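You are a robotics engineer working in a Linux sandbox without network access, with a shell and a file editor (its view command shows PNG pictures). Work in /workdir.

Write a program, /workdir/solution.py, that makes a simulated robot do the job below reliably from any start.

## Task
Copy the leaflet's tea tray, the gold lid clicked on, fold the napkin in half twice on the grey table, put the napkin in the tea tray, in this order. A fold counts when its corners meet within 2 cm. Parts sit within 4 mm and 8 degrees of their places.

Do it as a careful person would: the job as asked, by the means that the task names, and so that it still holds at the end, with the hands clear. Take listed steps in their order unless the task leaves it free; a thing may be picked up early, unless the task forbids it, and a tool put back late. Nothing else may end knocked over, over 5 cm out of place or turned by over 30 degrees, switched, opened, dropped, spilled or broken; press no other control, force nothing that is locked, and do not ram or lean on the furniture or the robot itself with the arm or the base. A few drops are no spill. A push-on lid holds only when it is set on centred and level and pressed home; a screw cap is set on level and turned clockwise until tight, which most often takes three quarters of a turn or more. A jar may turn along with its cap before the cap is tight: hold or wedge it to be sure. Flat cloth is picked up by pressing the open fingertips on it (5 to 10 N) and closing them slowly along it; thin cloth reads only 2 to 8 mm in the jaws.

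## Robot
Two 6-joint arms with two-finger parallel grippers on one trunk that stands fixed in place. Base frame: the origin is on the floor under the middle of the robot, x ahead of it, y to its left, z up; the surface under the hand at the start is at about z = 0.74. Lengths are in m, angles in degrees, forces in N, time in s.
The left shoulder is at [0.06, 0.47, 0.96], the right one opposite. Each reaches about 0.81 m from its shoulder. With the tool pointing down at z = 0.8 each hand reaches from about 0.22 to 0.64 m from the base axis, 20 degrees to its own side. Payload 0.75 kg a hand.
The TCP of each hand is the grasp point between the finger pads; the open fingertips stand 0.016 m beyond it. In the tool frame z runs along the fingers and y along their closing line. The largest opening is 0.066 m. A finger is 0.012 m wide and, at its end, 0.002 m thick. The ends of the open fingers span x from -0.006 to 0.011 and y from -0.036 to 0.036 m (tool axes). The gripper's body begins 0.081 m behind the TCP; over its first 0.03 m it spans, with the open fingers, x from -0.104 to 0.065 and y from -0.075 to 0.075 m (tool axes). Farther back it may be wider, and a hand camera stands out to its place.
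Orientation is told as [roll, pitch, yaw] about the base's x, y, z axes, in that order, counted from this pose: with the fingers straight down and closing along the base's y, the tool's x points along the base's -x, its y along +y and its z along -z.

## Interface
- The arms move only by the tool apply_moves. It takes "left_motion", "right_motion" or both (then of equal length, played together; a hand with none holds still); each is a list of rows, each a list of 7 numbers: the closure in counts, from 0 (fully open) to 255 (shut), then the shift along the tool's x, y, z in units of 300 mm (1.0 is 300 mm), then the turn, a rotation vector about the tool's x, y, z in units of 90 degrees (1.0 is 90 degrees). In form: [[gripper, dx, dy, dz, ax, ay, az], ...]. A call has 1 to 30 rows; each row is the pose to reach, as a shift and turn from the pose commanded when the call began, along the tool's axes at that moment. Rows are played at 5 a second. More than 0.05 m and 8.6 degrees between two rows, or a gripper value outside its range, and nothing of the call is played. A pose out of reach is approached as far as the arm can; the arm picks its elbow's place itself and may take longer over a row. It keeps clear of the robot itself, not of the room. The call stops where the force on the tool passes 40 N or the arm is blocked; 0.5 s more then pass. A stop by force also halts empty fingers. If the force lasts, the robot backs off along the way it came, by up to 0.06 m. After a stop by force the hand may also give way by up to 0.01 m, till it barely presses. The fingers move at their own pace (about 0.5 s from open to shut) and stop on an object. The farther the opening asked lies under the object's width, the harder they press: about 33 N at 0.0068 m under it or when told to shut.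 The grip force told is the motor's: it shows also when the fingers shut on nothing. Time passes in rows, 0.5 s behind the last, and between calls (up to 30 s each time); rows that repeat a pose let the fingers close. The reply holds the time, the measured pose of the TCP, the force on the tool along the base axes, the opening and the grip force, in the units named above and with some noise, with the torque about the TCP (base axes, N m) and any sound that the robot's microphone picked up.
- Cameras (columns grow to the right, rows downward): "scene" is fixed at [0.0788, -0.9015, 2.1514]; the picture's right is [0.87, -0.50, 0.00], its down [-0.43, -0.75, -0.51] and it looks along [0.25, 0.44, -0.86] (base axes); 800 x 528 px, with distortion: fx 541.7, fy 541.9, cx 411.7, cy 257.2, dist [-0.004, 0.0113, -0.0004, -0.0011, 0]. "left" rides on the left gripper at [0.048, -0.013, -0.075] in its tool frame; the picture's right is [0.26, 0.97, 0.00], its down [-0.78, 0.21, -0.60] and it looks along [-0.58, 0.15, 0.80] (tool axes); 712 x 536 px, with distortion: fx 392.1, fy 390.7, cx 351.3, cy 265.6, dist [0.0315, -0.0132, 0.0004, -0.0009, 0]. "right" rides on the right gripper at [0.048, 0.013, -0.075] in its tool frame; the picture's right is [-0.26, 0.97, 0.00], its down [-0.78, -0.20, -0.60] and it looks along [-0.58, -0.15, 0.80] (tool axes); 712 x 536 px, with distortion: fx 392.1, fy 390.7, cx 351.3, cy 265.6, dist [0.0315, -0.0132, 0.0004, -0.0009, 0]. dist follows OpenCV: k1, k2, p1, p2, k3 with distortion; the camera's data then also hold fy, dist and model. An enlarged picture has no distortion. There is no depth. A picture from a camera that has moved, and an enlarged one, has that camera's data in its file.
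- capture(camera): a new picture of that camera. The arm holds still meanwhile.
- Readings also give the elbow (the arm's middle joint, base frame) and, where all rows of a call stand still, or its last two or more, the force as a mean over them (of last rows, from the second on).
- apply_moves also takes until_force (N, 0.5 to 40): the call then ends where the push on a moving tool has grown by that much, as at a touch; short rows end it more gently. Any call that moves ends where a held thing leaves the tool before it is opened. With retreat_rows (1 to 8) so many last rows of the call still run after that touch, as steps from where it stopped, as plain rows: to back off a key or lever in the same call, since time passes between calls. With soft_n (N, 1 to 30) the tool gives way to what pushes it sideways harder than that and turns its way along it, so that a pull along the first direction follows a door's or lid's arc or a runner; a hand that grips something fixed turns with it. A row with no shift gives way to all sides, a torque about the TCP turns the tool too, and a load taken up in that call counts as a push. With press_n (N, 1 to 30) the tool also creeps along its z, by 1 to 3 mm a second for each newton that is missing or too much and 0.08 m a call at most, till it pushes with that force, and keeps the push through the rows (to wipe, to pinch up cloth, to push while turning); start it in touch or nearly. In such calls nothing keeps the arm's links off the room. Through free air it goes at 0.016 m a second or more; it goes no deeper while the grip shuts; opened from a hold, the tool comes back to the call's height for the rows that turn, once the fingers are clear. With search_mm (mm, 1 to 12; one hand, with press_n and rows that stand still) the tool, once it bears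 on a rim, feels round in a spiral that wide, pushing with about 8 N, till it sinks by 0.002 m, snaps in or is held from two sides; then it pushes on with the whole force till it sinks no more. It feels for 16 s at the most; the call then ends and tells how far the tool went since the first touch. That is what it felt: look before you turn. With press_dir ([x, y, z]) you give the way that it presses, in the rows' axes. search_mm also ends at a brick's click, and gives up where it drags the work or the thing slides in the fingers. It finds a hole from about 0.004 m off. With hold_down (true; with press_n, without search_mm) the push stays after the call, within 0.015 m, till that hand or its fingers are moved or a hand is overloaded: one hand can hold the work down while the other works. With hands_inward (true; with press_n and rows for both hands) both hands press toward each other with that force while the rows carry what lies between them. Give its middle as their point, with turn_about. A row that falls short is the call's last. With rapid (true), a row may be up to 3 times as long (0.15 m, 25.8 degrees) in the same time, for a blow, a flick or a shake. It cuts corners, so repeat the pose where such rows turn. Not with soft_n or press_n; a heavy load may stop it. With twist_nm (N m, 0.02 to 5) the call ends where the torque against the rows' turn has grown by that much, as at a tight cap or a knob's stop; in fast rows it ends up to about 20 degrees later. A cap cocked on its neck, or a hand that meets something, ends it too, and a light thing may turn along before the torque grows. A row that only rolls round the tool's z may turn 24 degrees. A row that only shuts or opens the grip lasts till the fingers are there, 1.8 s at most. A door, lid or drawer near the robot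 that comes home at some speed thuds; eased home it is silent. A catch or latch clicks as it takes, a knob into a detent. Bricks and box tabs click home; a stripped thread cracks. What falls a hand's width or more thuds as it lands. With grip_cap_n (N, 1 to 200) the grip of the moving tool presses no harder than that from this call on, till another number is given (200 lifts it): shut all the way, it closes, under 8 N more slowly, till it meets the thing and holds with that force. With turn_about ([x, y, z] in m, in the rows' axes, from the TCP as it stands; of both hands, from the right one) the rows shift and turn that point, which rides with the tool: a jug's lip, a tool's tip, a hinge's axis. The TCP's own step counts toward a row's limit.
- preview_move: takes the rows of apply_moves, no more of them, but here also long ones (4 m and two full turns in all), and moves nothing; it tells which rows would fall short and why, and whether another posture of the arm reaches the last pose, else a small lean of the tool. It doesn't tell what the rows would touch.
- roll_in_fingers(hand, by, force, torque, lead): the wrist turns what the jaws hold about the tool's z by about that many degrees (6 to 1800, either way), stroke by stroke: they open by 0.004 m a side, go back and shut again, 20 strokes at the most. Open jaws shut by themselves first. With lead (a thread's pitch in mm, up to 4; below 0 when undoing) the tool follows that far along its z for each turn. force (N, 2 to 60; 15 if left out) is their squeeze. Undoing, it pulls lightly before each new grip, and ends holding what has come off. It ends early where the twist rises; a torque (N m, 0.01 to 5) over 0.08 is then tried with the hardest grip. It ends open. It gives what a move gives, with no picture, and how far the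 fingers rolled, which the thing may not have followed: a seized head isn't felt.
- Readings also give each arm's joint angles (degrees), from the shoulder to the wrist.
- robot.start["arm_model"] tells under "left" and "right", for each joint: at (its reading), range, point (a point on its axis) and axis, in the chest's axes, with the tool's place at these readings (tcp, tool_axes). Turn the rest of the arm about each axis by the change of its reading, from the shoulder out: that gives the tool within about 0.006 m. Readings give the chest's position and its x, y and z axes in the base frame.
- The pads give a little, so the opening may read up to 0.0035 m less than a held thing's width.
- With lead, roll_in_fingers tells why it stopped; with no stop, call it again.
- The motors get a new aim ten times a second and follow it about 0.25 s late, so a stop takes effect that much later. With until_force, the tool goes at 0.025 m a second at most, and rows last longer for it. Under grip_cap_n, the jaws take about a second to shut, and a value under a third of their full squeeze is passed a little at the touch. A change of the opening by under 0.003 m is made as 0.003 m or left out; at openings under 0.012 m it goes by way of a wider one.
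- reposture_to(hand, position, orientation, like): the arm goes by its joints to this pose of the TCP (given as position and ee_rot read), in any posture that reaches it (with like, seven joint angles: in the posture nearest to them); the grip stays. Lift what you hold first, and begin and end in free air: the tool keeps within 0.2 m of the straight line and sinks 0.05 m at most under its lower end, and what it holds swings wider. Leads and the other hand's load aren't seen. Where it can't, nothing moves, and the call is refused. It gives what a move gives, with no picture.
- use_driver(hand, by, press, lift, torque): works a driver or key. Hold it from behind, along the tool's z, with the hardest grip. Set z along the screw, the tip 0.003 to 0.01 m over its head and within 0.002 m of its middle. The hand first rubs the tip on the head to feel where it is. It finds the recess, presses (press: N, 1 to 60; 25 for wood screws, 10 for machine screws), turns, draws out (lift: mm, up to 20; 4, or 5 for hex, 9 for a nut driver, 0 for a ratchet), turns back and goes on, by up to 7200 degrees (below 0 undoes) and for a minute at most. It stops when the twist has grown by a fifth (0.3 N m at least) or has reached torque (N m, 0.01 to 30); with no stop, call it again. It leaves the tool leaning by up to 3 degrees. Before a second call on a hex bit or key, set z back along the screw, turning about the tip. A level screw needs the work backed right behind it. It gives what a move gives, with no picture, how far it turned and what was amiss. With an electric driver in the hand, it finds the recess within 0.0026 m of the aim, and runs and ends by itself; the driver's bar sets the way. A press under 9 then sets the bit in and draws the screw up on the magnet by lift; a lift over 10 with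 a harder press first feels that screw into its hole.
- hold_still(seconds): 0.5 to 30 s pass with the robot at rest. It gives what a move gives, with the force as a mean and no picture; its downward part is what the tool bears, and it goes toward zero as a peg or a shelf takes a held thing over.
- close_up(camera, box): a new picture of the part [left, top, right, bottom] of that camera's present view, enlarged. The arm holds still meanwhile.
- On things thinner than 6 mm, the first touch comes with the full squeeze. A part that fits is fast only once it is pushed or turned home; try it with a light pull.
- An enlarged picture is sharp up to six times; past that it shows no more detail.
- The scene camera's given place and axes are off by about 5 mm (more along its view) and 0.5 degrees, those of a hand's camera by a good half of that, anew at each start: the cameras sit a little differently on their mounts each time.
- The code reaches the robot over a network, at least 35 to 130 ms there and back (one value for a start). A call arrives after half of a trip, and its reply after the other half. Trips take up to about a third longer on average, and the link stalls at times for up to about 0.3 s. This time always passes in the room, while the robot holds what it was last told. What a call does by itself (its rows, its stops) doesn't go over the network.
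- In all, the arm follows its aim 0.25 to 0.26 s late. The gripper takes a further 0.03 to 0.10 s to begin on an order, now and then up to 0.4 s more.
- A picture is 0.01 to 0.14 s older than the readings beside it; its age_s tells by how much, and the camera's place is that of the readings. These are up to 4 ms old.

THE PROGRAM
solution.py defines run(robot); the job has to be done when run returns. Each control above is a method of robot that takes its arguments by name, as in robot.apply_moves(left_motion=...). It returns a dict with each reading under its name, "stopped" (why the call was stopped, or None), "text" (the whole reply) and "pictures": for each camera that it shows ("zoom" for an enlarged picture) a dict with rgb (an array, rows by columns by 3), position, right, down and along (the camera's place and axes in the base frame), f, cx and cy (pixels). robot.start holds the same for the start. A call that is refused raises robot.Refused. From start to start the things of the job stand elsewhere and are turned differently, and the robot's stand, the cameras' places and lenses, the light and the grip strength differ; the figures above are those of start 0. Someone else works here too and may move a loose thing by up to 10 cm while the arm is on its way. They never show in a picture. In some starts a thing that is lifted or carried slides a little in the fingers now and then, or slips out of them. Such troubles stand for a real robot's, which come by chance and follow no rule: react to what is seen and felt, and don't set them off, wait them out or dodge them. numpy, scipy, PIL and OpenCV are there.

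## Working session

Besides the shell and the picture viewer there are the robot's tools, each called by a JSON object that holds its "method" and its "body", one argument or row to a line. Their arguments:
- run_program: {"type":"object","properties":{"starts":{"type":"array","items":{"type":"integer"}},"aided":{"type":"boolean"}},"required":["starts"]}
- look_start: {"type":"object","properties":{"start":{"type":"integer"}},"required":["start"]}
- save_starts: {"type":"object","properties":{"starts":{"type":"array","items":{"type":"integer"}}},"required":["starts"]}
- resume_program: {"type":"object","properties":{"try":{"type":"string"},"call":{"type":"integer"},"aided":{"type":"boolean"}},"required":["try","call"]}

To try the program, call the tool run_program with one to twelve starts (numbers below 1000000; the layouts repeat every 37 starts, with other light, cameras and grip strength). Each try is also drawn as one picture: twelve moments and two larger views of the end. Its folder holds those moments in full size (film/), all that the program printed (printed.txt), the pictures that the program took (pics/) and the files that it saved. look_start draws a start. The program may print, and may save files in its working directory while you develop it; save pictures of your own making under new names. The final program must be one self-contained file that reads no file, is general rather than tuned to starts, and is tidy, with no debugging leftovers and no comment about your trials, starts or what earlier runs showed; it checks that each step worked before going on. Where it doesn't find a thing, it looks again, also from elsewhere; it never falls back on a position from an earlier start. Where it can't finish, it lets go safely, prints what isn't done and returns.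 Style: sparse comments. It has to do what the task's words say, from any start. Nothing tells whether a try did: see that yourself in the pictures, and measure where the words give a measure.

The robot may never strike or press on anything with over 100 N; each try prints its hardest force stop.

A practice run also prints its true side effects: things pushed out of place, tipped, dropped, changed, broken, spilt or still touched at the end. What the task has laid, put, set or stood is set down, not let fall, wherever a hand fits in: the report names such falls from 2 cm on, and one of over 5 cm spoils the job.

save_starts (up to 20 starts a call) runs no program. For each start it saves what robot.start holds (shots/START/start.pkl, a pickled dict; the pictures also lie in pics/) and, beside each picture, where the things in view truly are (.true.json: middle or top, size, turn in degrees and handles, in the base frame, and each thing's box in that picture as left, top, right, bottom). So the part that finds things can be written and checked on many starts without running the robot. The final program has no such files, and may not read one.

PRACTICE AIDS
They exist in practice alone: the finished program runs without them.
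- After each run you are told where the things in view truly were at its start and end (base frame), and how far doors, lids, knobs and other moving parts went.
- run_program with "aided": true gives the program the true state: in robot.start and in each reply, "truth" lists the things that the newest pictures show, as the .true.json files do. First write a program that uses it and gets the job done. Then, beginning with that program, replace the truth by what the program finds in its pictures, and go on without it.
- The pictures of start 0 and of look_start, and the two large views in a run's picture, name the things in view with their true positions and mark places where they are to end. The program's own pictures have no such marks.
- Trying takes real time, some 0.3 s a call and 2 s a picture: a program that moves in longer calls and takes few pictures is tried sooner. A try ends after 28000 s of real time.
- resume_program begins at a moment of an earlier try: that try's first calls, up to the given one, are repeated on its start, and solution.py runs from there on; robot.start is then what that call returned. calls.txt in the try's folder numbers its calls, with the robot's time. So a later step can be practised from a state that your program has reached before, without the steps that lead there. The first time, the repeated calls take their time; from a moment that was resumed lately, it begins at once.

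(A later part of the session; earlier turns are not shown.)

```bash
cd /workdir; cat src/e_cloth.py
```

```text
CLOTH_Z, CELL, INSET = TABLE_Z + 0.002, 0.002, 0.022
CLOTH_AREA = (0.12, -0.68), (0.82, 0.42)
X, Y = np.eye(2)


def turned(vector, degrees):
    return about_z(np.radians(degrees))[:2, :2] @ vector


def heading_of(vector):
    return np.degrees(np.arctan2(vector[1], vector[0]))


def orange(view, colours):
    """Above 0 on the napkin."""
    tones = np.log((colours + 5) / (view.arm.grey + 5))
    return np.minimum(tones[..., 0] - tones[..., 2] - 0.5, tones[..., 0] - tones[..., 1] - 0.1)


def edge_beyond(view, point, out, z, span=0.008):
    """How far beyond the point the cloth ends, or None if that does not show."""
    steps = np.arange(-0.02, 0.02, 0.0004)
    points = point + np.linspace(-span, span, 9)[:, None, None] * turned(out, 90) + steps[:, None] * out
    pixels = view.project(np.dstack([points, np.full(points.shape[:2], z)]))
    cloth, shown = orange(view, view.sample(pixels)) > 0, view.shows(pixels)
    ends = cloth[:, :-1] & ~cloth[:, 1:] & shown[:, :-1] & shown[:, 1:]
    found = [steps[np.flatnonzero(line)[-1]] + 0.0002 for line in ends if line.any()]
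    return np.median(found) if len(found) > 2 else None


class Outline:
    """The napkin's outline on the table, gathered from pictures."""

    def __init__(self, tray):
        self.tray, self.votes = tray, 0
        self.rim, self.unseen = np.zeros((0, 2)), np.zeros((0, 2))

    def add(self, view, z=CLOTH_Z):
        points, colours, shown = view.from_above(z, *CLOTH_AREA, CELL)
        cloth, rays = orange(view, colours) > 0, unit(view.eye - points)
        for lift in (0, TRAY_HEIGHT):
            cloth &= np.any(abs((points + rays * lift / rays[..., 2:] - self.tray.place) @ self.tray.axes[:, :2]) > TRAY_HALF + 0.004, 2)
        shown &= rays[..., 2] > 0.5
        self.votes = self.votes + np.where(cloth, 1, -1) * shown * (rays[..., 2] / norm(view.eye - points)) ** 3
        blobs = cv2.morphologyEx((self.votes > 0).astype(np.uint8), cv2.MORPH_OPEN, np.ones((3, 3)))
        contours = cv2.findContours(blobs, cv2.RETR_EXTERNAL, cv2.CHAIN_APPROX_NONE)[0]
        contours = [c for c in contours if points[c[:, 0, 1], c[:, 0, 0], 0].min() < 0.62]
        if contours:
            columns, rows = max(contours, key=cv2.contourArea)[:, 0].T
            self.rim = points[rows, columns, :2]
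            self.unseen = self.rim[cv2.dilate((self.votes == 0).astype(np.uint8), np.ones((5, 5)))[rows, columns] > 0]

    def corners(self):
        """Near right, far right, far left and near left."""
        angle = np.radians((cv2.minAreaRect(self.rim.astype(np.float32))[2] + 45) % 90 - 45)
        diagonals = box_corners((-1, -1), (1, 1)) @ about_z(angle)[:2, :2].T
        return self.rim[np.argmax(self.rim @ diagonals.T, 0)]

    def corner_near(self, corner, middle):
        near = self.rim[norm(self.rim - corner) < 0.04]
        found = near[np.argmax(near @ (corner - middle))] if len(near) else None
        return None if found is None or np.any(norm(self.unseen - found) < 0.008) else found


class Napkin:
    """Folds the napkin and lays it in the tray."""

    def __init__(self, bench):
        self.bench, self.arms, self.left, self.right = bench, bench.arms, bench.left, bench.right
        self.floor = {arm: CLOTH_Z for arm in self.arms}

    def look_at(self, arm, points, heading, outline):
        """Adds a picture that shows the points, from as near and as steep as can be."""
        points, best = np.c_[points, [CLOTH_Z] * len(points)], None
        middle = points.mean(0)
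        for distance in (0.16, 0.2, 0.25, 0.3, 0.36, 0.42):
            for swivel in range(-120, 121, 15):
                pose = self.bench.view_pose(arm, middle, distance, swivel)
                if pose and self.bench.free(pose):
                    rays = compose(pose, arm.camera)[0] - points
                    cost = 200 * max(0.025 - arm.margins(pose, points).min(), 0) + 5 * (norm(rays) ** 2 / rays[:, 2]).max()
                    cost += abs(arm.bearing(middle) + swivel - heading) / 150
                    if best is None or cost < best[0]:
                        best = cost, pose
        if best:
            arm.open_to(FULL_OPENING)
            self.bench.travel(arm, best[1])
            arm.resync()
            outline.add(arm.look())
        return outline

    def survey(self, points, outline=None):
        """Looks at the given points, then wherever the outline is still unseen."""
        outline, points = outline or Outline(self.bench.tray), list(points)
        for _ in range(9):
            if not points:
                if len(outline.rim) and len(outline.unseen) < 6:
                    return outline
                near = (norm(outline.unseen[:, None] - outline.unseen) < 0.08).sum(1)
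                points = [outline.unseen[np.argmax(near)]] if len(near) else [np.random.uniform((0.3, -0.2), (0.6, 0.2))]
            point = at(points.pop(0), CLOTH_Z)
            arm, other = self.arms[::1 if point[1] > 0 else -1]
            self.bench.park(other)
            arm.open_to(FULL_OPENING)
            poses = (self.bench.view_pose(arm, point, distance, swivel) for distance in (0.36, 0.25) for swivel in (0, 30, -30))
            self.bench.travel(arm, next((pose for pose in poses if pose), self.bench.rest_pose(arm)))
            outline.add(arm.look())
        raise Trouble("the napkin's outline was not found")

    def above(self, poses, height):
        return {arm: (at(point, self.floor[arm] + height), axes) for arm, (point, axes) in poses.items()}

    def approach(self, poses, opening, height=0.035):
        for arm, (tips, axes) in self.above(poses, height).items():
            arm.open_to(opening)
            self.bench.travel(arm, (tips - axes @ PINCH, axes))
            arm.resync()

    def touch_down(self, poses, forces):
        glide([self.above(poses, 0.009)], 0.01)
        for arm, (tips, axes) in self.above(poses, 0.006).items():
            arm.settle(tips - axes @ PINCH, axes, 0.001, 2)
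        glide([self.above(poses, 0.001)], 0.003)
        press({arm: forces[arm] for arm in poses})

    def lift(self, arms, height, shift=(0, 0)):
        glide([self.above({arm: (arm.tips()[:2] + shift, arm.pose()[1]) for arm in arms}, height)], 0.007)
        for arm in arms:
            arm.resync()

    @staticmethod
    def work_jaws(forces, opening, still=(0, 0), pace=0.0052):
        """Slowly moves the pressed fingertips to an opening. The finger that lies toward `still` stays where it is."""
        for _ in range(5):
            start = max(arm.read("opening") for arm in forces)
            end = max(opening, 0.014)
            widths = np.r_[np.linspace(start, end, 2 + int(abs(start - end) / pace)) if abs(start - end) > 0.004 else [], opening]
            shifts = (start - np.r_[widths[1:], opening]) / 2 + 0.002 * np.sign(start - opening)
            poses = {arm: forward(arm.side, arm.aim) for arm in forces}
            plans = {arm: [inverse(arm.side, place + shift * at(still, 0), axes) for shift in shifts] for arm, (place, axes) in poses.items()}
            if not send(plans, widths)["stopped"]:
                break
            for arm in forces:
                arm.open_to(min(other.read("opening") for other in forces))
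            press(forces)
        for arm in forces:
            arm.open_to(opening)

    def side_axes(self, arm, point, along, lean):
        """Axes for closing along a direction with the hand leaning in from its own side, by as much more as the reach needs."""
        for more in range(0, 24, 2):
            axes = hand_axes(heading_of(along) - 90 * arm.outward, lean + more)
            if arm.reaches(at(point, CLOTH_Z) - axes @ PINCH, axes, 0.007):
                break
        return axes

    def side_corners(self, arm, corners, along):
        """The two corners on the hand's side, as that hand sees them from close by."""
        expected, heading = corners[2:] if arm is self.left else corners[:2], heading_of(along) - 90 * arm.outward
        outline, found = self.look_at(arm, expected, heading, Outline(self.bench.tray)), []
        for corner in expected:
            seen = outline.corner_near(corner, corners.mean(0))
            if seen is None:
                seen = self.look_at(arm, [corner], heading, Outline(self.bench.tray)).corner_near(corner, corners.mean(0))
            if seen is None or norm(seen - corner) > 0.025:
                raise Trouble("the napkin is not where it was")
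            found.append(seen)
        LOG('  corners', arm.side, ((found - expected) * 1000).round().tolist())
        return np.array(found)

    def pinch_midline(self, corners):
        along, poses = unit(corners[1] + corners[2] - corners[0] - corners[3]), {}
        for arm in self.arms:
            self.bench.park(arm)
        for arm in self.arms:
            point = self.side_corners(arm, corners, along).mean(0) - 0.015 * arm.outward * turned(along, 90)
            poses[arm] = point, self.side_axes(arm, point, along, 14)
        self.approach(poses, 0.053, 0.03)
        forces = dict.fromkeys(self.arms, 7)
        self.touch_down(poses, forces)
        self.work_jaws(forces, 0)
        for arm, (_, axes) in poses.items():
            self.floor[arm] = arm.tips()[2] - 0.001 - 0.005 * abs(axes[2, 0])
        LOG('PINCH 1', [(arm.read('opening'), round(self.floor[arm], 4)) for arm in self.arms])
        return poses

    def fold_once(self, poses, crease, y):
        """Lifts the napkin by its midline till both halves hang, and lays them down away from the robot."""
        half = norm(self.left.tips() - self.right.tips()) / 2
        self.lift(self.arms, 0.02)
        glide([{arm: arm.tilted(at(arm.tips(), TABLE_Z + 0.187), poses[arm][1], X) for arm in self.arms}], 0.012)

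        def pose(ahead, height, tilt=0.0):
            return {arm: arm.tilted(np.array([crease - 0.215 + ahead, y + arm.outward * half, self.floor[arm] + height]),
                                    about_y(np.radians(tilt)) @ hand_axes(-90 * arm.outward, 14), -X) for arm in self.arms}

        way = np.array([(0, 0.165), (0.085, 0.151), (0.125, 0.122), (0.17, 0.072), (0.215, 0.014)])
        glide([pose(0, 0.185), pose(*way[0])], 0.012)
        run = np.r_[0, np.cumsum(norm(np.diff(way, axis=0)))]
        marks = np.r_[np.linspace(0, run[-1] - 0.012, 1 + int(np.ceil((run[-1] - 0.012) / 0.04)))[1:], run[-1] - 0.003, run[-1]]
        stops = [pose(np.interp(s, run, way[:, 0]), np.interp(s, run, way[:, 1]), 8 * max(2 * s / run[-1] - 1, 0)) for s in marks]
        send({arm: arm.aims_for([arm.drawn_in(tips - axes @ PINCH, axes) for tips, axes in (stop[arm] for stop in stops)]) for arm in self.arms}, rapid=True)
        send({arm: [arm.aim] for arm in self.arms}, [0.018])
        glide([pose(0.239, 0.018, 8), pose(0.243, 0.04)], 0.008)
        for arm in self.arms:
            arm.open_to(FULL_OPENING)
            arm.resync()

    def spin(self, middle, across, goal, angle, radius, thickness):
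        """Turns the cloth on the table with a fingertip of each hand, the left one toward `across` from its middle."""
        def pose(share, height):
            poses = {}
            for arm in self.arms:
                point = middle + share * (goal - middle) + arm.outward * (radius + 0.004 * min(4 * share, 1)) * turned(across, share * angle)
                heading = 0.35 * (heading_of(across) + share * angle - 90) - 70 * arm.outward
                poses[arm] = arm.tilted(at(point, self.floor[arm] + thickness + height), hand_axes(heading, 24), turned(X, arm.bearing(point)))
            return poses

        self.approach(pose(0, 0), 0)
        glide([pose(0, 0.008)], 0.012)
        glide([pose(0, -0.005)], 0.004)
        glide([pose(share, -0.005) for share in np.arange(1, 17) / 16], 0.016)
        self.withdraw()

    def withdraw(self):
        self.lift(self.arms, 0.04)
        for arm in self.arms:
            arm.open_to(FULL_OPENING)
        glide([{arm: (arm.tips() + [0, 0.05 * arm.outward, 0.05], arm.pose()[1]) for arm in self.arms}], 0.025)
        for arm in self.arms:
            self.bench.park(arm)

    def see_strip(self, middle):
        outline = self.look_at(self.right, middle + box_corners((0, -0.09), (0.18, 0.09)), 60, Outline(self.bench.tray))
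        self.look_at(self.right, middle + box_corners((-0.18, -0.09), (-0.02, 0)), 90, outline)
        self.bench.park(self.right)
        self.look_at(self.left, middle + box_corners((-0.18, 0), (-0.02, 0.09)), -90, outline)
        return self.survey([], outline)

    def pinch_end(self, corners, along):
        """Pinches both layers at the strip's near corners: one fingertip rubs the very edge toward the other."""
        across, opening = turned(along, 90), V['op']
        edges = {self.left: corners[3] - INSET * across, self.right: corners[0] + 0.016 * across}
        insets, forces = {self.left: V['e'], self.right: 0.003}, {self.left: V['F'], self.right: 9}
        for attempt in range(3):
            poses = {arm: (edge + (insets[arm] + opening / 2) * along, self.side_axes(arm, edge, along, 26)) for arm, edge in edges.items()}
            self.approach(poses, opening, 0.022)
            for arm, (point, axes) in poses.items():
                view = arm.look()
                shift = -(edge_beyond(view, edges[arm], -along, self.floor[arm]) or 0.0) * along
                if arm is self.left:
                    shift += (edge_beyond(view, point + INSET * across, across, self.floor[arm]) or 0.0) * across
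                LOG('  edge', arm.side, (shift * 1000).round(1))
                edges[arm], poses[arm] = edges[arm] + shift, (point + shift, axes)
            for again in (True, True, False):
                self.touch_down(poses, forces)
                for arm, (point, axes) in list(poses.items()):
                    inset = edge_beyond(arm.look(), arm.tips()[:2] - along * arm.read("opening") / 2, -along, self.floor[arm], 0.016)
                    LOG('  pressed', arm.side, 'seen', inset and round(inset * 1000, 1), 'roll %.1f' % np.degrees(arm.pose()[1][2, 1] * np.sign(arm.pose()[1][:2, 1] @ along)))
                    poses[arm] = point + 0.6 * (insets[arm] - (inset or 0)) * along, axes
                    if not again or inset is None or abs(inset - insets[arm]) < (0.0018 if arm is self.left else 0.0025):
                        del poses[arm]
                if not poses:
                    break
                self.lift(list(poses), 0.012)
            GAPS('2 pressed')  #D
            self.work_jaws(forces, 0, along, 0.004)
            view = self.left.look()
            behind = self.left.tips()[:2] - np.linspace(0.018, 0.03, 5)[:, None, None] * along + np.linspace(-0.006, 0.004, 5)[:, None] * across
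            pixels = view.project(np.dstack([behind, np.full((5, 5), self.floor[self.left])]))
            left_behind = np.mean((orange(view, view.sample(pixels)) > 0) & view.shows(pixels))
            LOG('PINCH 2', [arm.read('opening') for arm in self.arms], 'behind', left_behind, view.shows(pixels).mean()); REL(self.left)
            if left_behind < 0.25 and all(arm.read("opening") > 0.0008 for arm in self.arms):
                return
            self.work_jaws(forces, opening, along, 0.004)
            self.lift(self.arms, 0.022)
        raise Trouble("the napkin's end could not be pinched")

    def far_corner(self, arm, along):
        outline = Outline(self.bench.tray)
        outline.add(arm.look())
        ahead = outline.rim[(outline.rim - arm.tips()[:2]) @ along > 0.03]
        if not len(ahead):
            raise Trouble("the napkin's far end does not show")
        return ahead[np.argmax(ahead @ turned(along, 45 * arm.outward))]

    def fold_again(self, corners):
        """Raises the strip's near end, which draws the far end nearer, and carries it over to the far end."""
        along = unit(corners[1] + corners[2] - corners[0] - corners[3])
        self.pinch_end(corners, along)
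        self.lift(self.arms, 0.016, 0.004 * along)
        starts = {arm: arm.tips()[:2] for arm in self.arms}
        width = norm(starts[self.left] - starts[self.right])

        def pose(points, ahead, height, tilt=0.0):
            axes = {arm: turn(at(turned(along, 90), 0) * np.radians(tilt)) @ hand_axes(heading_of(along) - 90 * arm.outward, 26) for arm in self.arms}
            return {arm: arm.tilted(at(points[arm] + ahead * along, self.floor[arm] + height), axes[arm], along) for arm in self.arms}

        glide([pose(starts, 0, 0.06), pose(starts, -0.01, 0.155)], 0.01)
        glide([pose(starts, 0.09, 0.125)], 0.012)
        far = {arm: self.far_corner(arm, along) for arm in self.arms}
        GAPS('2 mid'); REL(self.left); LOG('  far', [(far[a] * 1000).round().tolist() for a in self.arms], FAR())  #D
        across = unit(far[self.left] - far[self.right] + 2 * width * turned(along, 90))
        along = turned(across, -90)
        goal = far[self.left] - INSET * across - 0.038 * along
        goals = {self.left: goal, self.right: goal - width * across}
        glide([pose(goals, -0.04, 0.07, V['tilt'] / 2), pose(goals, -0.008, 0.03, V['tilt']), pose(goals, 0, 0.015, V['tilt'])], 0.012)
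        self.left.look(); GAPS('2 laid'); LOG('  tips', [((a.tips()[:2] - goals[a]) * 1000).round().tolist() for a in self.arms], [a.read('wrist_force') for a in self.arms]); REL(self.left)  #D
        send({arm: [arm.aim] for arm in self.arms}, [V['rel']])
        self.left.look()  #D
        glide([pose(goals, V['sweep'], 0.015, V['tilt']), pose(goals, V['sweep'], 0.05, V['tilt'] / 2)], 0.006)
        self.left.look(); GAPS('2 free')  #D
        for arm in self.arms:
            arm.open_to(0)
            arm.resync()
        starts = {self.left: goals[self.left] - 0.004 * across, self.right: goals[self.right] + 0.008 * across}
        glide([pose(starts, -0.026, 0.05), pose(starts, -0.026, 0.005)], 0.01)
        forces = dict.fromkeys(self.arms, 3)
        press(forces)
        self.work_jaws(forces, FULL_OPENING, -along)
        self.lift(self.arms, 0.04)
        self.left.look(); GAPS('2 spread')  #D
        self.withdraw()
        return far[self.left] - 0.086 * along - 0.082 * across, along

    def put_in_tray(self, outline):
        """Draws the folded napkin by its last crease over the rim into the basin."""
        arm, tray, corners, depth = self.right, self.bench.tray, outline.corners(), 0.04
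        along = unit(corners[1] - corners[0])
        inward, crease = turned(along, 90), corners[:2].mean(0)
        band = (outline.rim[abs((outline.rim - crease) @ along) < 0.02] - crease) @ inward
        point = crease + (np.median(band[band < 0.08]) + depth / 2 - 0.008) * inward
        poses = {arm: (point, turn(at(along, 0) * np.radians(2)) @ hand_axes(heading_of(along), 20))}
        self.approach(poses, depth + 0.016)
        self.touch_down({arm: poses[arm]}, {arm: 5})
        arm.look(); GAPS('3 pressed')  #D
        self.work_jaws({arm: 5}, 0, inward)
        LOG('PINCH 3', arm.read('opening')); arm.look(); GAPS('3 pinched')  #D
        self.lift([arm], 0.02)
        self.lift([arm], 0.038, -0.01 * inward)
        basin = tray.place + tray.axes @ at(BASIN.mean(0), 0)

        def pose(y, height, roll):
            return {arm: (basin + tray.axes @ [0, y, height], turn(np.radians([roll, 0, 0])) @ hand_axes(0, 8))}

        end = depth - 0.105
        glide([pose(min(TRAY_HALF[1] + 0.03, arm.tips()[1] - basin[1] - 0.05), 0.04, 15), pose(TRAY_HALF[1] - 0.06, 0.045, 15)], 0.01)
        arm.look(); GAPS('3 rim')  #D
        glide([pose(end + 0.04, 0.038, 15), pose(end, 0.02, 30)], 0.01)
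        arm.look(); GAPS('3 laid')  #D
        arm.set_opening(0.018)
        glide([pose(end - depth, 0.035, 30), pose(end - depth - 0.01, 0.08, 20)], 0.008)
        arm.open_to(FULL_OPENING)
```

```bash
cd /workdir; cat dev/t_n2.py; cat dev/rec.py dev/t_tray.py
```

```text
V={}
class N5(Napkin):
    def fold_once(self, poses, crease, y):
        half = norm(self.left.tips() - self.right.tips()) / 2 + 0.0015
        self.lift(self.arms, 0.02)
        glide([{arm: arm.tilted(at(arm.tips(), TABLE_Z + 0.187), poses[arm][1], X) for arm in self.arms}], 0.012)

        def pose(ahead, height, tilt=0.0):
            up = {arm: max(V['tilt1'] * arm.outward, 0) * min(height / 0.15, 1) for arm in self.arms}
            return {arm: arm.tilted(np.array([crease - 0.215 + ahead, y + arm.outward * half, self.floor[arm] + height + up[arm]]),
                                    about_y(np.radians(tilt)) @ hand_axes(-90 * arm.outward, 14), -X) for arm in self.arms}

        way = np.array([(0, 0.165), (0.085, 0.151), (0.125, 0.122), (0.17, 0.072), (0.215, 0.014)])
        glide([pose(0, 0.185), pose(*way[0])], 0.012)
        run = np.r_[0, np.cumsum(norm(np.diff(way, axis=0)))]
        marks = np.r_[np.linspace(0, run[-1] - 0.012, 1 + int(np.ceil((run[-1] - 0.012) / 0.04)))[1:], run[-1] - 0.003, run[-1]]
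        stops = [pose(np.interp(s, run, way[:, 0]), np.interp(s, run, way[:, 1]), 8 * max(2 * s / run[-1] - 1, 0)) for s in marks]
        send({arm: arm.aims_for([arm.drawn_in(tips - axes @ PINCH, axes) for tips, axes in (stop[arm] for stop in stops)]) for arm in self.arms}, rapid=True)
        send({arm: [arm.aim] for arm in self.arms}, [0.018])
        glide([pose(0.239, 0.018, 8), pose(0.243, 0.04)], 0.008)
        for arm in self.arms:
            arm.open_to(FULL_OPENING)
            arm.resync()

    def together(self, tips, axes, wish=0):
        for angle in sorted(range(-60, 61), key=lambda a: abs(a - wish)):
            poses = {arm: (tips[arm], turn(np.radians([angle, 0, 0])) @ axes[arm]) for arm in self.arms}
            if all(arm.reaches(p - a @ PINCH, a, 0.004) for arm, (p, a) in poses.items()):
                self.tilt = angle
                return poses
        raise Trouble('no tilt')

    def strip(self, mid):
        o = self.look_at(self.right, mid + box_corners((-.086, -.172), (.086, -.02)), 30, Outline(self.bench.tray)); self.bench.park(self.right)
        self.look_at(self.left, mid + box_corners((-.086, -.02), (.086, .172)), 0, o)
        c = o.corners(); along = unit(c[2] + c[3] - c[0] - c[1]); across = turned(along, -90)
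        rel = o.rim - c.mean(0); a, b = rel @ across, rel @ along
        def middle(side):
            edge = np.median(a[(abs(b) < 0.03) & (a * side > 0)])
            ends = b[abs(a - edge + side * 0.028) < 0.008]
            LOG('  length', side, round(np.ptp(ends) * 1000))
            return c.mean(0) + edge * across + (ends.max() + ends.min()) / 2 * along
        near, far = middle(-1), middle(1)
        LOG('  bulge', round(((c[0] + c[3]) / 2 - near) @ across * 1000, 1), 'crease', round(((c[1] + c[2]) / 2 - far) @ across * 1000, 1), 'width', round((far - near) @ across * 1000), 'skew', round((far - near) @ along * 1000, 1))
        return c, near, far, along, across

    def inch(self, kind, a, b, closing, force, k):
        arm = self.right
        along = unit(k[0] + k[3] - k[1] - k[2]); across = turned(along, -90); corner = (k[1] + k[2]) / 2
        if kind == 'b':
            point = corner + a * across + b * along
            axes = hand_axes(heading_of(across), 12)
        else:
            point = corner + (0.172 - a) * across + b * along
            axes = hand_axes(heading_of(along), 14)
        poses = {arm: (point, axes)}
        self.approach(poses, 0.05, 0.035)
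        glide([self.above(poses, 0.009), self.above(poses, 0.002)], 0.008)
        press({arm: force})
        self.work_jaws({arm: force}, 0.05 - closing)
        GAPS_LOOK('  inch closed'); LOG('  open', arm.read('opening'))
        self.lift([arm], 0.04)
        GAPS_LOOK('INCH %s %d %d %d %d' % (kind, a * 1000, b * 1000, closing * 1000, force))

    def insets(self, arm):
        view = arm.look()
        place, axes = view.tool
        corners = [place + axes @ [0.0086, side * (view.opening / 2 + 0.001), 0.015] for side in (-1, 1)]
        return [edge_beyond(view, corner[:2], unit(axes[:2, 0]), corner[2], 0.007) for corner in corners]

    def fold_again(self, c, near, far, along, across):
        L, R = self.left, self.right
        hd = heading_of(across)
        poses = {L: (far - V['li'] * across + V['dl'] * along, hand_axes(hd, 6)), R: (near + (V['in'] + 0.0022) * across + V['dr'] * along, hand_axes(hd + 2, 40))}
        self.approach(poses, 0.053, 0.025)
        d = edge_beyond(R.look(), near, -across, self.floor[R], 0.02); LOG('  edge seen', d and round(d * 1000, 1))
        poses[R] = poses[R][0] - (d or 0) * across, poses[R][1]
        forces = {R: 7, L: 9}
        self.touch_down(poses, forces)
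        LOG('  inset', ' '.join(str(e and round(float(e) * 1000, 1)) for e in self.insets(R)))
        LOG('  pressed', [((a.tips()[:2] - poses[a][0]) * 1000).round(1).tolist() for a in self.arms])
        self.work_jaws(forces, 0)
        R.look(); GAPS('2 pinched'); LOG('  open', [arm.read('opening') for arm in self.arms], [((a.tips()[:2] - poses[a][0]) * 1000).round(1).tolist() for a in self.arms])
        half = norm(L.tips() - R.tips()) / 2 + V['t2']; mid = np.array([R.tips()[0] + half, (L.tips() + R.tips())[1] / 2])
        self.lift(self.arms, 0.02)

        def pose(y, height, wish=0):
            leans, wishes, poses = {R: 40, L: np.interp(y, (0.02, 0.12), (16, 6))}, {R: wish * V['rt'], L: wish * 10}, {}
            for arm in self.arms:
                tips = np.array([mid[0] + arm.outward * half, y, self.floor[arm] + height])
                poses[arm] = arm.tilted(tips, turn(np.radians([wishes[arm], 0, 0])) @ hand_axes(0, leans[arm]), Y)
            self.tilt = [round(np.degrees(np.arcsin(poses[arm][1][2, 1]))) for arm in self.arms]
            return poses
        glide([pose(mid[1], 0.05)], 0.012)
        R.look(); GAPS('2 raised')
        glide([pose(mid[1] + 0.01, 0.12), pose(mid[1] + 0.02, 0.19)], 0.012)
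        R.look(); GAPS('2 hang0'); LOG('  open', [arm.read('opening') for arm in self.arms], self.tilt)
        end = V['end']
        way = np.array([(0, 0.166), (0.075, 0.152), (0.115, 0.125), (0.16, 0.075), (0.215, V['h'])])
        glide([pose(end + 0.215, 0.186), pose(end + 0.215, 0.166)], 0.012); t0 = self.tilt
        for arm in self.arms:
            arm.resync()
        run = np.r_[0, np.cumsum(norm(np.diff(way, axis=0)))]
        marks = np.r_[np.linspace(0, run[-1] - 0.012, 1 + int(np.ceil((run[-1] - 0.012) / 0.045)))[1:], run[-1] - 0.003, run[-1]]
        stops = [pose(end + 0.215 - np.interp(s, run, way[:, 0]), np.interp(s, run, way[:, 1]), s / run[-1]) for s in marks]
        send({arm: arm.aims_for([arm.drawn_in(tips - ax @ PINCH, ax) for tips, ax in (stop[arm] for stop in stops)]) for arm in self.arms}, rapid=True)
        ZOOM(np.array([mid[0], .08, .75]), .12); GAPS('2 laid'); LOG('  tilts', t0, self.tilt)
        glide([pose(end + 0.004, 0.009, 1)], 0.004)
        self.base = (L.tips() + R.tips())[:2] / 2
        send({arm: [arm.aim] for arm in self.arms}, [0.024])
        glide([pose(end + 0.004, 0.05)], 0.008)
        for arm in self.arms:
            arm.open_to(FULL_OPENING)
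            arm.resync()
        glide([{arm: (arm.tips() + [0.03 * arm.outward, 0.05 * arm.outward, 0.05], arm.pose()[1]) for arm in self.arms}], 0.025)
        self.bench.park(R)
        return np.array([mid[0], end + 0.065])

    @staticmethod
    def work_jaws(forces, opening, still=(0, 0), pace=0.0052, extra=0.002):
        for _ in range(5):
            start = max(arm.read("opening") for arm in forces)
            end = max(opening, 0.014)
            widths = np.r_[np.linspace(start, end, 2 + int(abs(start - end) / pace)) if abs(start - end) > 0.004 else [], opening]
            shifts = (start - np.r_[widths[1:], opening]) / 2 + extra * np.sign(start - opening)
            poses = {arm: forward(arm.side, arm.aim) for arm in forces}
            plans = {arm: [inverse(arm.side, place + shift * at(still, 0), axes) for shift in shifts] for arm, (place, axes) in poses.items()}
            stopped = send(plans, widths)["stopped"]
            if not stopped or "reach" in stopped:
                break
            for arm in forces:
                arm.open_to(min(other.read("opening") for other in forces))
            press(forces)
        for arm in forces:
            arm.open_to(opening)

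    def nudge(self, arm, outer, inward, closing, force, tag, opening=0.05):
        headings = [(heading_of(inward) + side - arm.bearing(outer) + 180) % 360 - 180 for side in (-90, 90)]
        heading = arm.bearing(outer) + min(headings, key=lambda h: abs(h - 10 * arm.outward))
        poses = {arm: (outer + opening / 2 * inward, hand_axes(heading, 6))}
        self.approach(poses, opening, 0.04)
        glide([self.above(poses, 0.012), self.above(poses, 0.003)], 0.008)
        press({arm: force})
        self.work_jaws({arm: force}, opening - closing, inward, extra=0.001)
        arm.look(); GAPS('  closed')
        self.lift([arm], 0.05)
        arm.look(); GAPS('NUDGE %s %d' % (tag, closing * 1000)); LOG('  spread', SPREAD())

    def square(self, arm, kind, closing, guess):
        for op in kind:
            k = OWN()
            e = guess if k is None else np.array([k[:, 0].min(), k[:, 1].max()])
            inset, inward = {'d': ((.008, -.008), unit(X - Y)), 'D': ((.016, -.016), unit(X - Y)), 'y': ((.028, -.005), -Y), 'x': ((.005, -.022), X)}[op]
            self.nudge(arm, e + inset, inward, closing, 5, op)

    def to_wall(self, push, guess):
        arm, tray, k = self.right, self.bench.tray, OWN()
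        e = guess if k is None else np.array([k[:, 0].min(), k[:, 1].max()])
        corner = (tray.place + tray.axes @ [BASIN[:, 0].min(), BASIN[:, 1].max(), 0])[:2]
        inset = np.array([0.055, -0.055])
        poses = {arm: (e + inset, hand_axes(20, 6))}
        self.approach(poses, 0.012, 0.04)
        glide([self.above(poses, 0.012), self.above(poses, 0.003)], 0.008)
        press({arm: 4})
        for p in (0.002, push):
            goal = corner + inset + [-p, p]
            place, axes = forward(arm.side, arm.aim); shift = at(goal - arm.tips()[:2], 0)
            n = 2 + int(norm(shift) / 0.008)
            play({arm: [inverse(arm.side, place + s * shift, axes) for s in np.arange(1, n + 1) / n]})
            arm.look(); GAPS('  pushed'); LOG('  short', ((goal - arm.tips()[:2]) * 1000).round(), 'corners', None if OWN() is None else ((OWN()[:, :2] - corner) * 1000).round().tolist())
        self.lift([arm], 0.06)
        arm.open_to(FULL_OPENING); arm.move(arm.pose())
        arm.look(); GAPS('WALL %d' % (push * 1000)); LOG('  spread', SPREAD())

    def put_in_tray(self, x):
        arm, tray, opening = self.right, self.bench.tray, V['stand'] + 0.038
        point = np.array([x, self.base[1] + V['stand'] - opening / 2])
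        poses = {arm: (point, turn(np.radians([2, 0, 0])) @ hand_axes(0, 20))}
        self.approach(poses, opening, 0.05)
        self.touch_down({arm: poses[arm]}, {arm: V['F']})
        arm.look(); inner = arm.tips()[:2] + Y * arm.read('opening') / 2
        self.work_jaws({arm: V['F']}, 0, Y, extra=V['extra'])
        LOG('PINCH 3', arm.read('opening'), 'inner moved', ((arm.tips()[:2] + Y * arm.read('opening') / 2 - inner) * 1000).round(1)); arm.look(); GAPS('3 pinched')
        self.lift([arm], 0.02)
        basin = tray.place + tray.axes @ at(BASIN.mean(0), 0)

        def pose(y, height, roll):
            return {arm: arm.tilted(basin + tray.axes @ [0.006, y, height], turn(np.radians([roll, 0, 0])) @ hand_axes(0, 8), Y)}

        end = -0.07
        self.lift([arm], V['H'] - 0.002, -0.01 * Y)
        glide([pose(min(TRAY_HALF[1] + 0.03, arm.tips()[1] - basin[1] - 0.05), V['H'], 5), pose(TRAY_HALF[1] - 0.06, V['H'] + 0.003, 5), pose(end + 0.04, V['H'] - 0.002, 5), pose(end, 0.02, 15)], 0.01)
        arm.look(); GAPS('3 laid')
        arm.set_opening(0.018)
        glide([pose(end - 0.025, 0.03, 15), pose(end - 0.035, 0.08, 15)], 0.008)
        arm.open_to(FULL_OPENING)
        guess = basin[:2] + [0.006 - 0.08, end + 0.15]
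        self.bench.travel(arm, self.bench.view_pose(arm, at(guess, 0.75), 0.2, -20)); arm.resync()
        arm.look(); GAPS('IN TRAY'); LOG('  spread', SPREAD())
        self.floor[arm] = basin[2] + 0.008
        return guess

def main(robot):
    global GAPS_LOOK,GAPS,NAP,ZOOM,SPREAD,OWN
    def OWN(): return own(robot)
    def GAPS(tag): gaps(robot,tag)
    def GAPS_LOOK(tag): robot.bench.right.look(); gaps(robot,tag)
    def NAP(): nap(robot,'  ')
    def ZOOM(p,h): zoom_at(robot,p,h)
    def SPREAD(): return spread(robot)
    k=variant(robot)
    row=[('d',16,18,'w',12),('D',16,22,'w',20),('yx',16,18,'D',22),('xy',16,22,'w',12),('d',24,22,'w',20),('D',24,18,'yx',20),('yx',22,22,'w',12),('xy',22,18,'w',20),('D',20,26,'d',22),('y',20,26,'w',16),('x',20,18,'w',16),('D',30,22,'xy',20)][k]
    V.update(li=.016,dl=.002,dr=.001,F=9,H=.033,tilt1=0,end=.02,h=.016,rt=10,t2=-.001,stand=row[2]/1000,extra=.003); V['in']=.011; LOG('VARIANT',row)
    b=prepare(robot); N=N5(b); R,L=b.right,b.left
    c=N.survey([(.45,.1),(.45,-.1)]).corners() if own(robot) is None else own(robot)[[1,2,3,0],:2]
    N.fold_once(N.pinch_midline(c),.445,.05); N.lift(N.arms,.05); mid=np.array([.385,.05])
    glide([{L:(L.tips()+[0,.05,.05],L.pose()[1])}],.025); b.park(L); GAPS_LOOK('STRIP')
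    kk=own(robot)
    if kk is None: kk=np.c_[[[.3,.22],[.3,-.12],[.3,-.12],[.3,.22]],[0]*4]
    N.inch('b',.035,.04,.016,6,kk[:,:2])
    R.open_to(FULL_OPENING)
    if hasattr(robot,'nap') and isinstance(robot.nap,np.ndarray): rect(mid,.086,.1715)
    st=N.strip(mid); GAPS('FOLD 1')
    mid=N.fold_again(*st)
    if hasattr(robot,'nap') and isinstance(robot.nap,np.ndarray): rect(mid,.086,.086)
    o=N.look_at(L,mid+box_corners((-.1,-.1),(.1,.1)),-50,Outline(b.tray)); GAPS('FOLD 2'); LOG('  spread',spread(robot))
    N.square(L,row[0],row[1]/1000,mid+[-.085,.085]); L.open_to(FULL_OPENING); b.park(L)
    ZOOM(at(mid,.75),.12)
    guess=N.put_in_tray(o.corners()[:2,0].mean())
    if row[3]=='w': N.to_wall(row[4]/1000,guess)
    else: N.square(R,row[3],row[4]/1000,guess)
    R.open_to(FULL_OPENING); b.travel(R,b.view_pose(R,at(guess+[.04,-.04],.75),.22,-20)); R.look(); GAPS('END')


import pickle, traceback
def LOG(*a): print(*a)
class Recorder:
    def __init__(s,robot):
        s.r=robot; s.start=robot.start; s.Refused=robot.Refused; s.last=dict(robot.start); s.log=[]; s.truth=robot.start.get('truth'); s.n=0; s.bench=None
        s.add('start',{},robot.start)
    def add(s,name,kw,r):
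        d=dict(r); d['pictures']={c:dict(p,rgb=cv2.imencode('.png',p['rgb'])[1].tobytes()) for c,p in (r.get('pictures') or {}).items()}
        if s.bench: d['arms']={a.side:(a.bias.copy(),a.camera,a.grey,a.held and (a.held.kind.name,a.held.local)) for a in s.bench.arms}
        d['n']=s.n
        s.log.append((name,kw,d,{k:v for k,v in s.last.items() if k not in('pictures','text','truth','arm_model')}))
    def __getattr__(s,name):
        def f(**kw):
            s.n+=1
            r=getattr(s.r,name)(**kw); s.add(name,kw,r)
            if 'left_position' in r: s.last=r
            if r.get('truth'): s.truth=r['truth']
            if r.get('stopped'): LOG('   call',s.n,'STOPPED',r['stopped'])
            for x in r.get('text','').split('\n'):
                if 'out of reach' in x or 'leant' in x: LOG('   call',s.n,'SHORT',x)
            for k in r:
                if 'sound' in k or 'heard' in k: LOG('   call',s.n,k,r[k])
            return r
        return f
    def mark(s,tag,data): s.log.append(('mark',tag,{'data':data},{}))
    def save(s): pickle.dump(s.log,open('log.pkl','wb'))
def run(robot):
    global LOG
    rec=Recorder(robot); out=open('log.txt','w')
    def LOG(*a): print('[%d %.0f]'%(rec.n,rec.last['time']),*a,file=out,flush=True)
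    try: main(rec)
    except Exception: LOG(traceback.format_exc()); print(traceback.format_exc()[-600:])
    finally: rec.save()
def main(robot):
    b=Bench(robot); robot.bench=b
    c=np.array([t for t in robot.truth if t['name']=='napkin'][0]['corners'])[:,:2]
    b.napkin=c if cross(c[1]-c[0],c[2]-c[1])>0 else c[::-1]
    b.begin(robot.start)
    LOG('bias',np.degrees(b.left.bias).round(1),np.degrees(b.right.bias).round(1),[(t.kind.name,t.place.round(3)[:2].tolist(),len(t.looks)) for t in b.loose])
    b.lay_tray()
```

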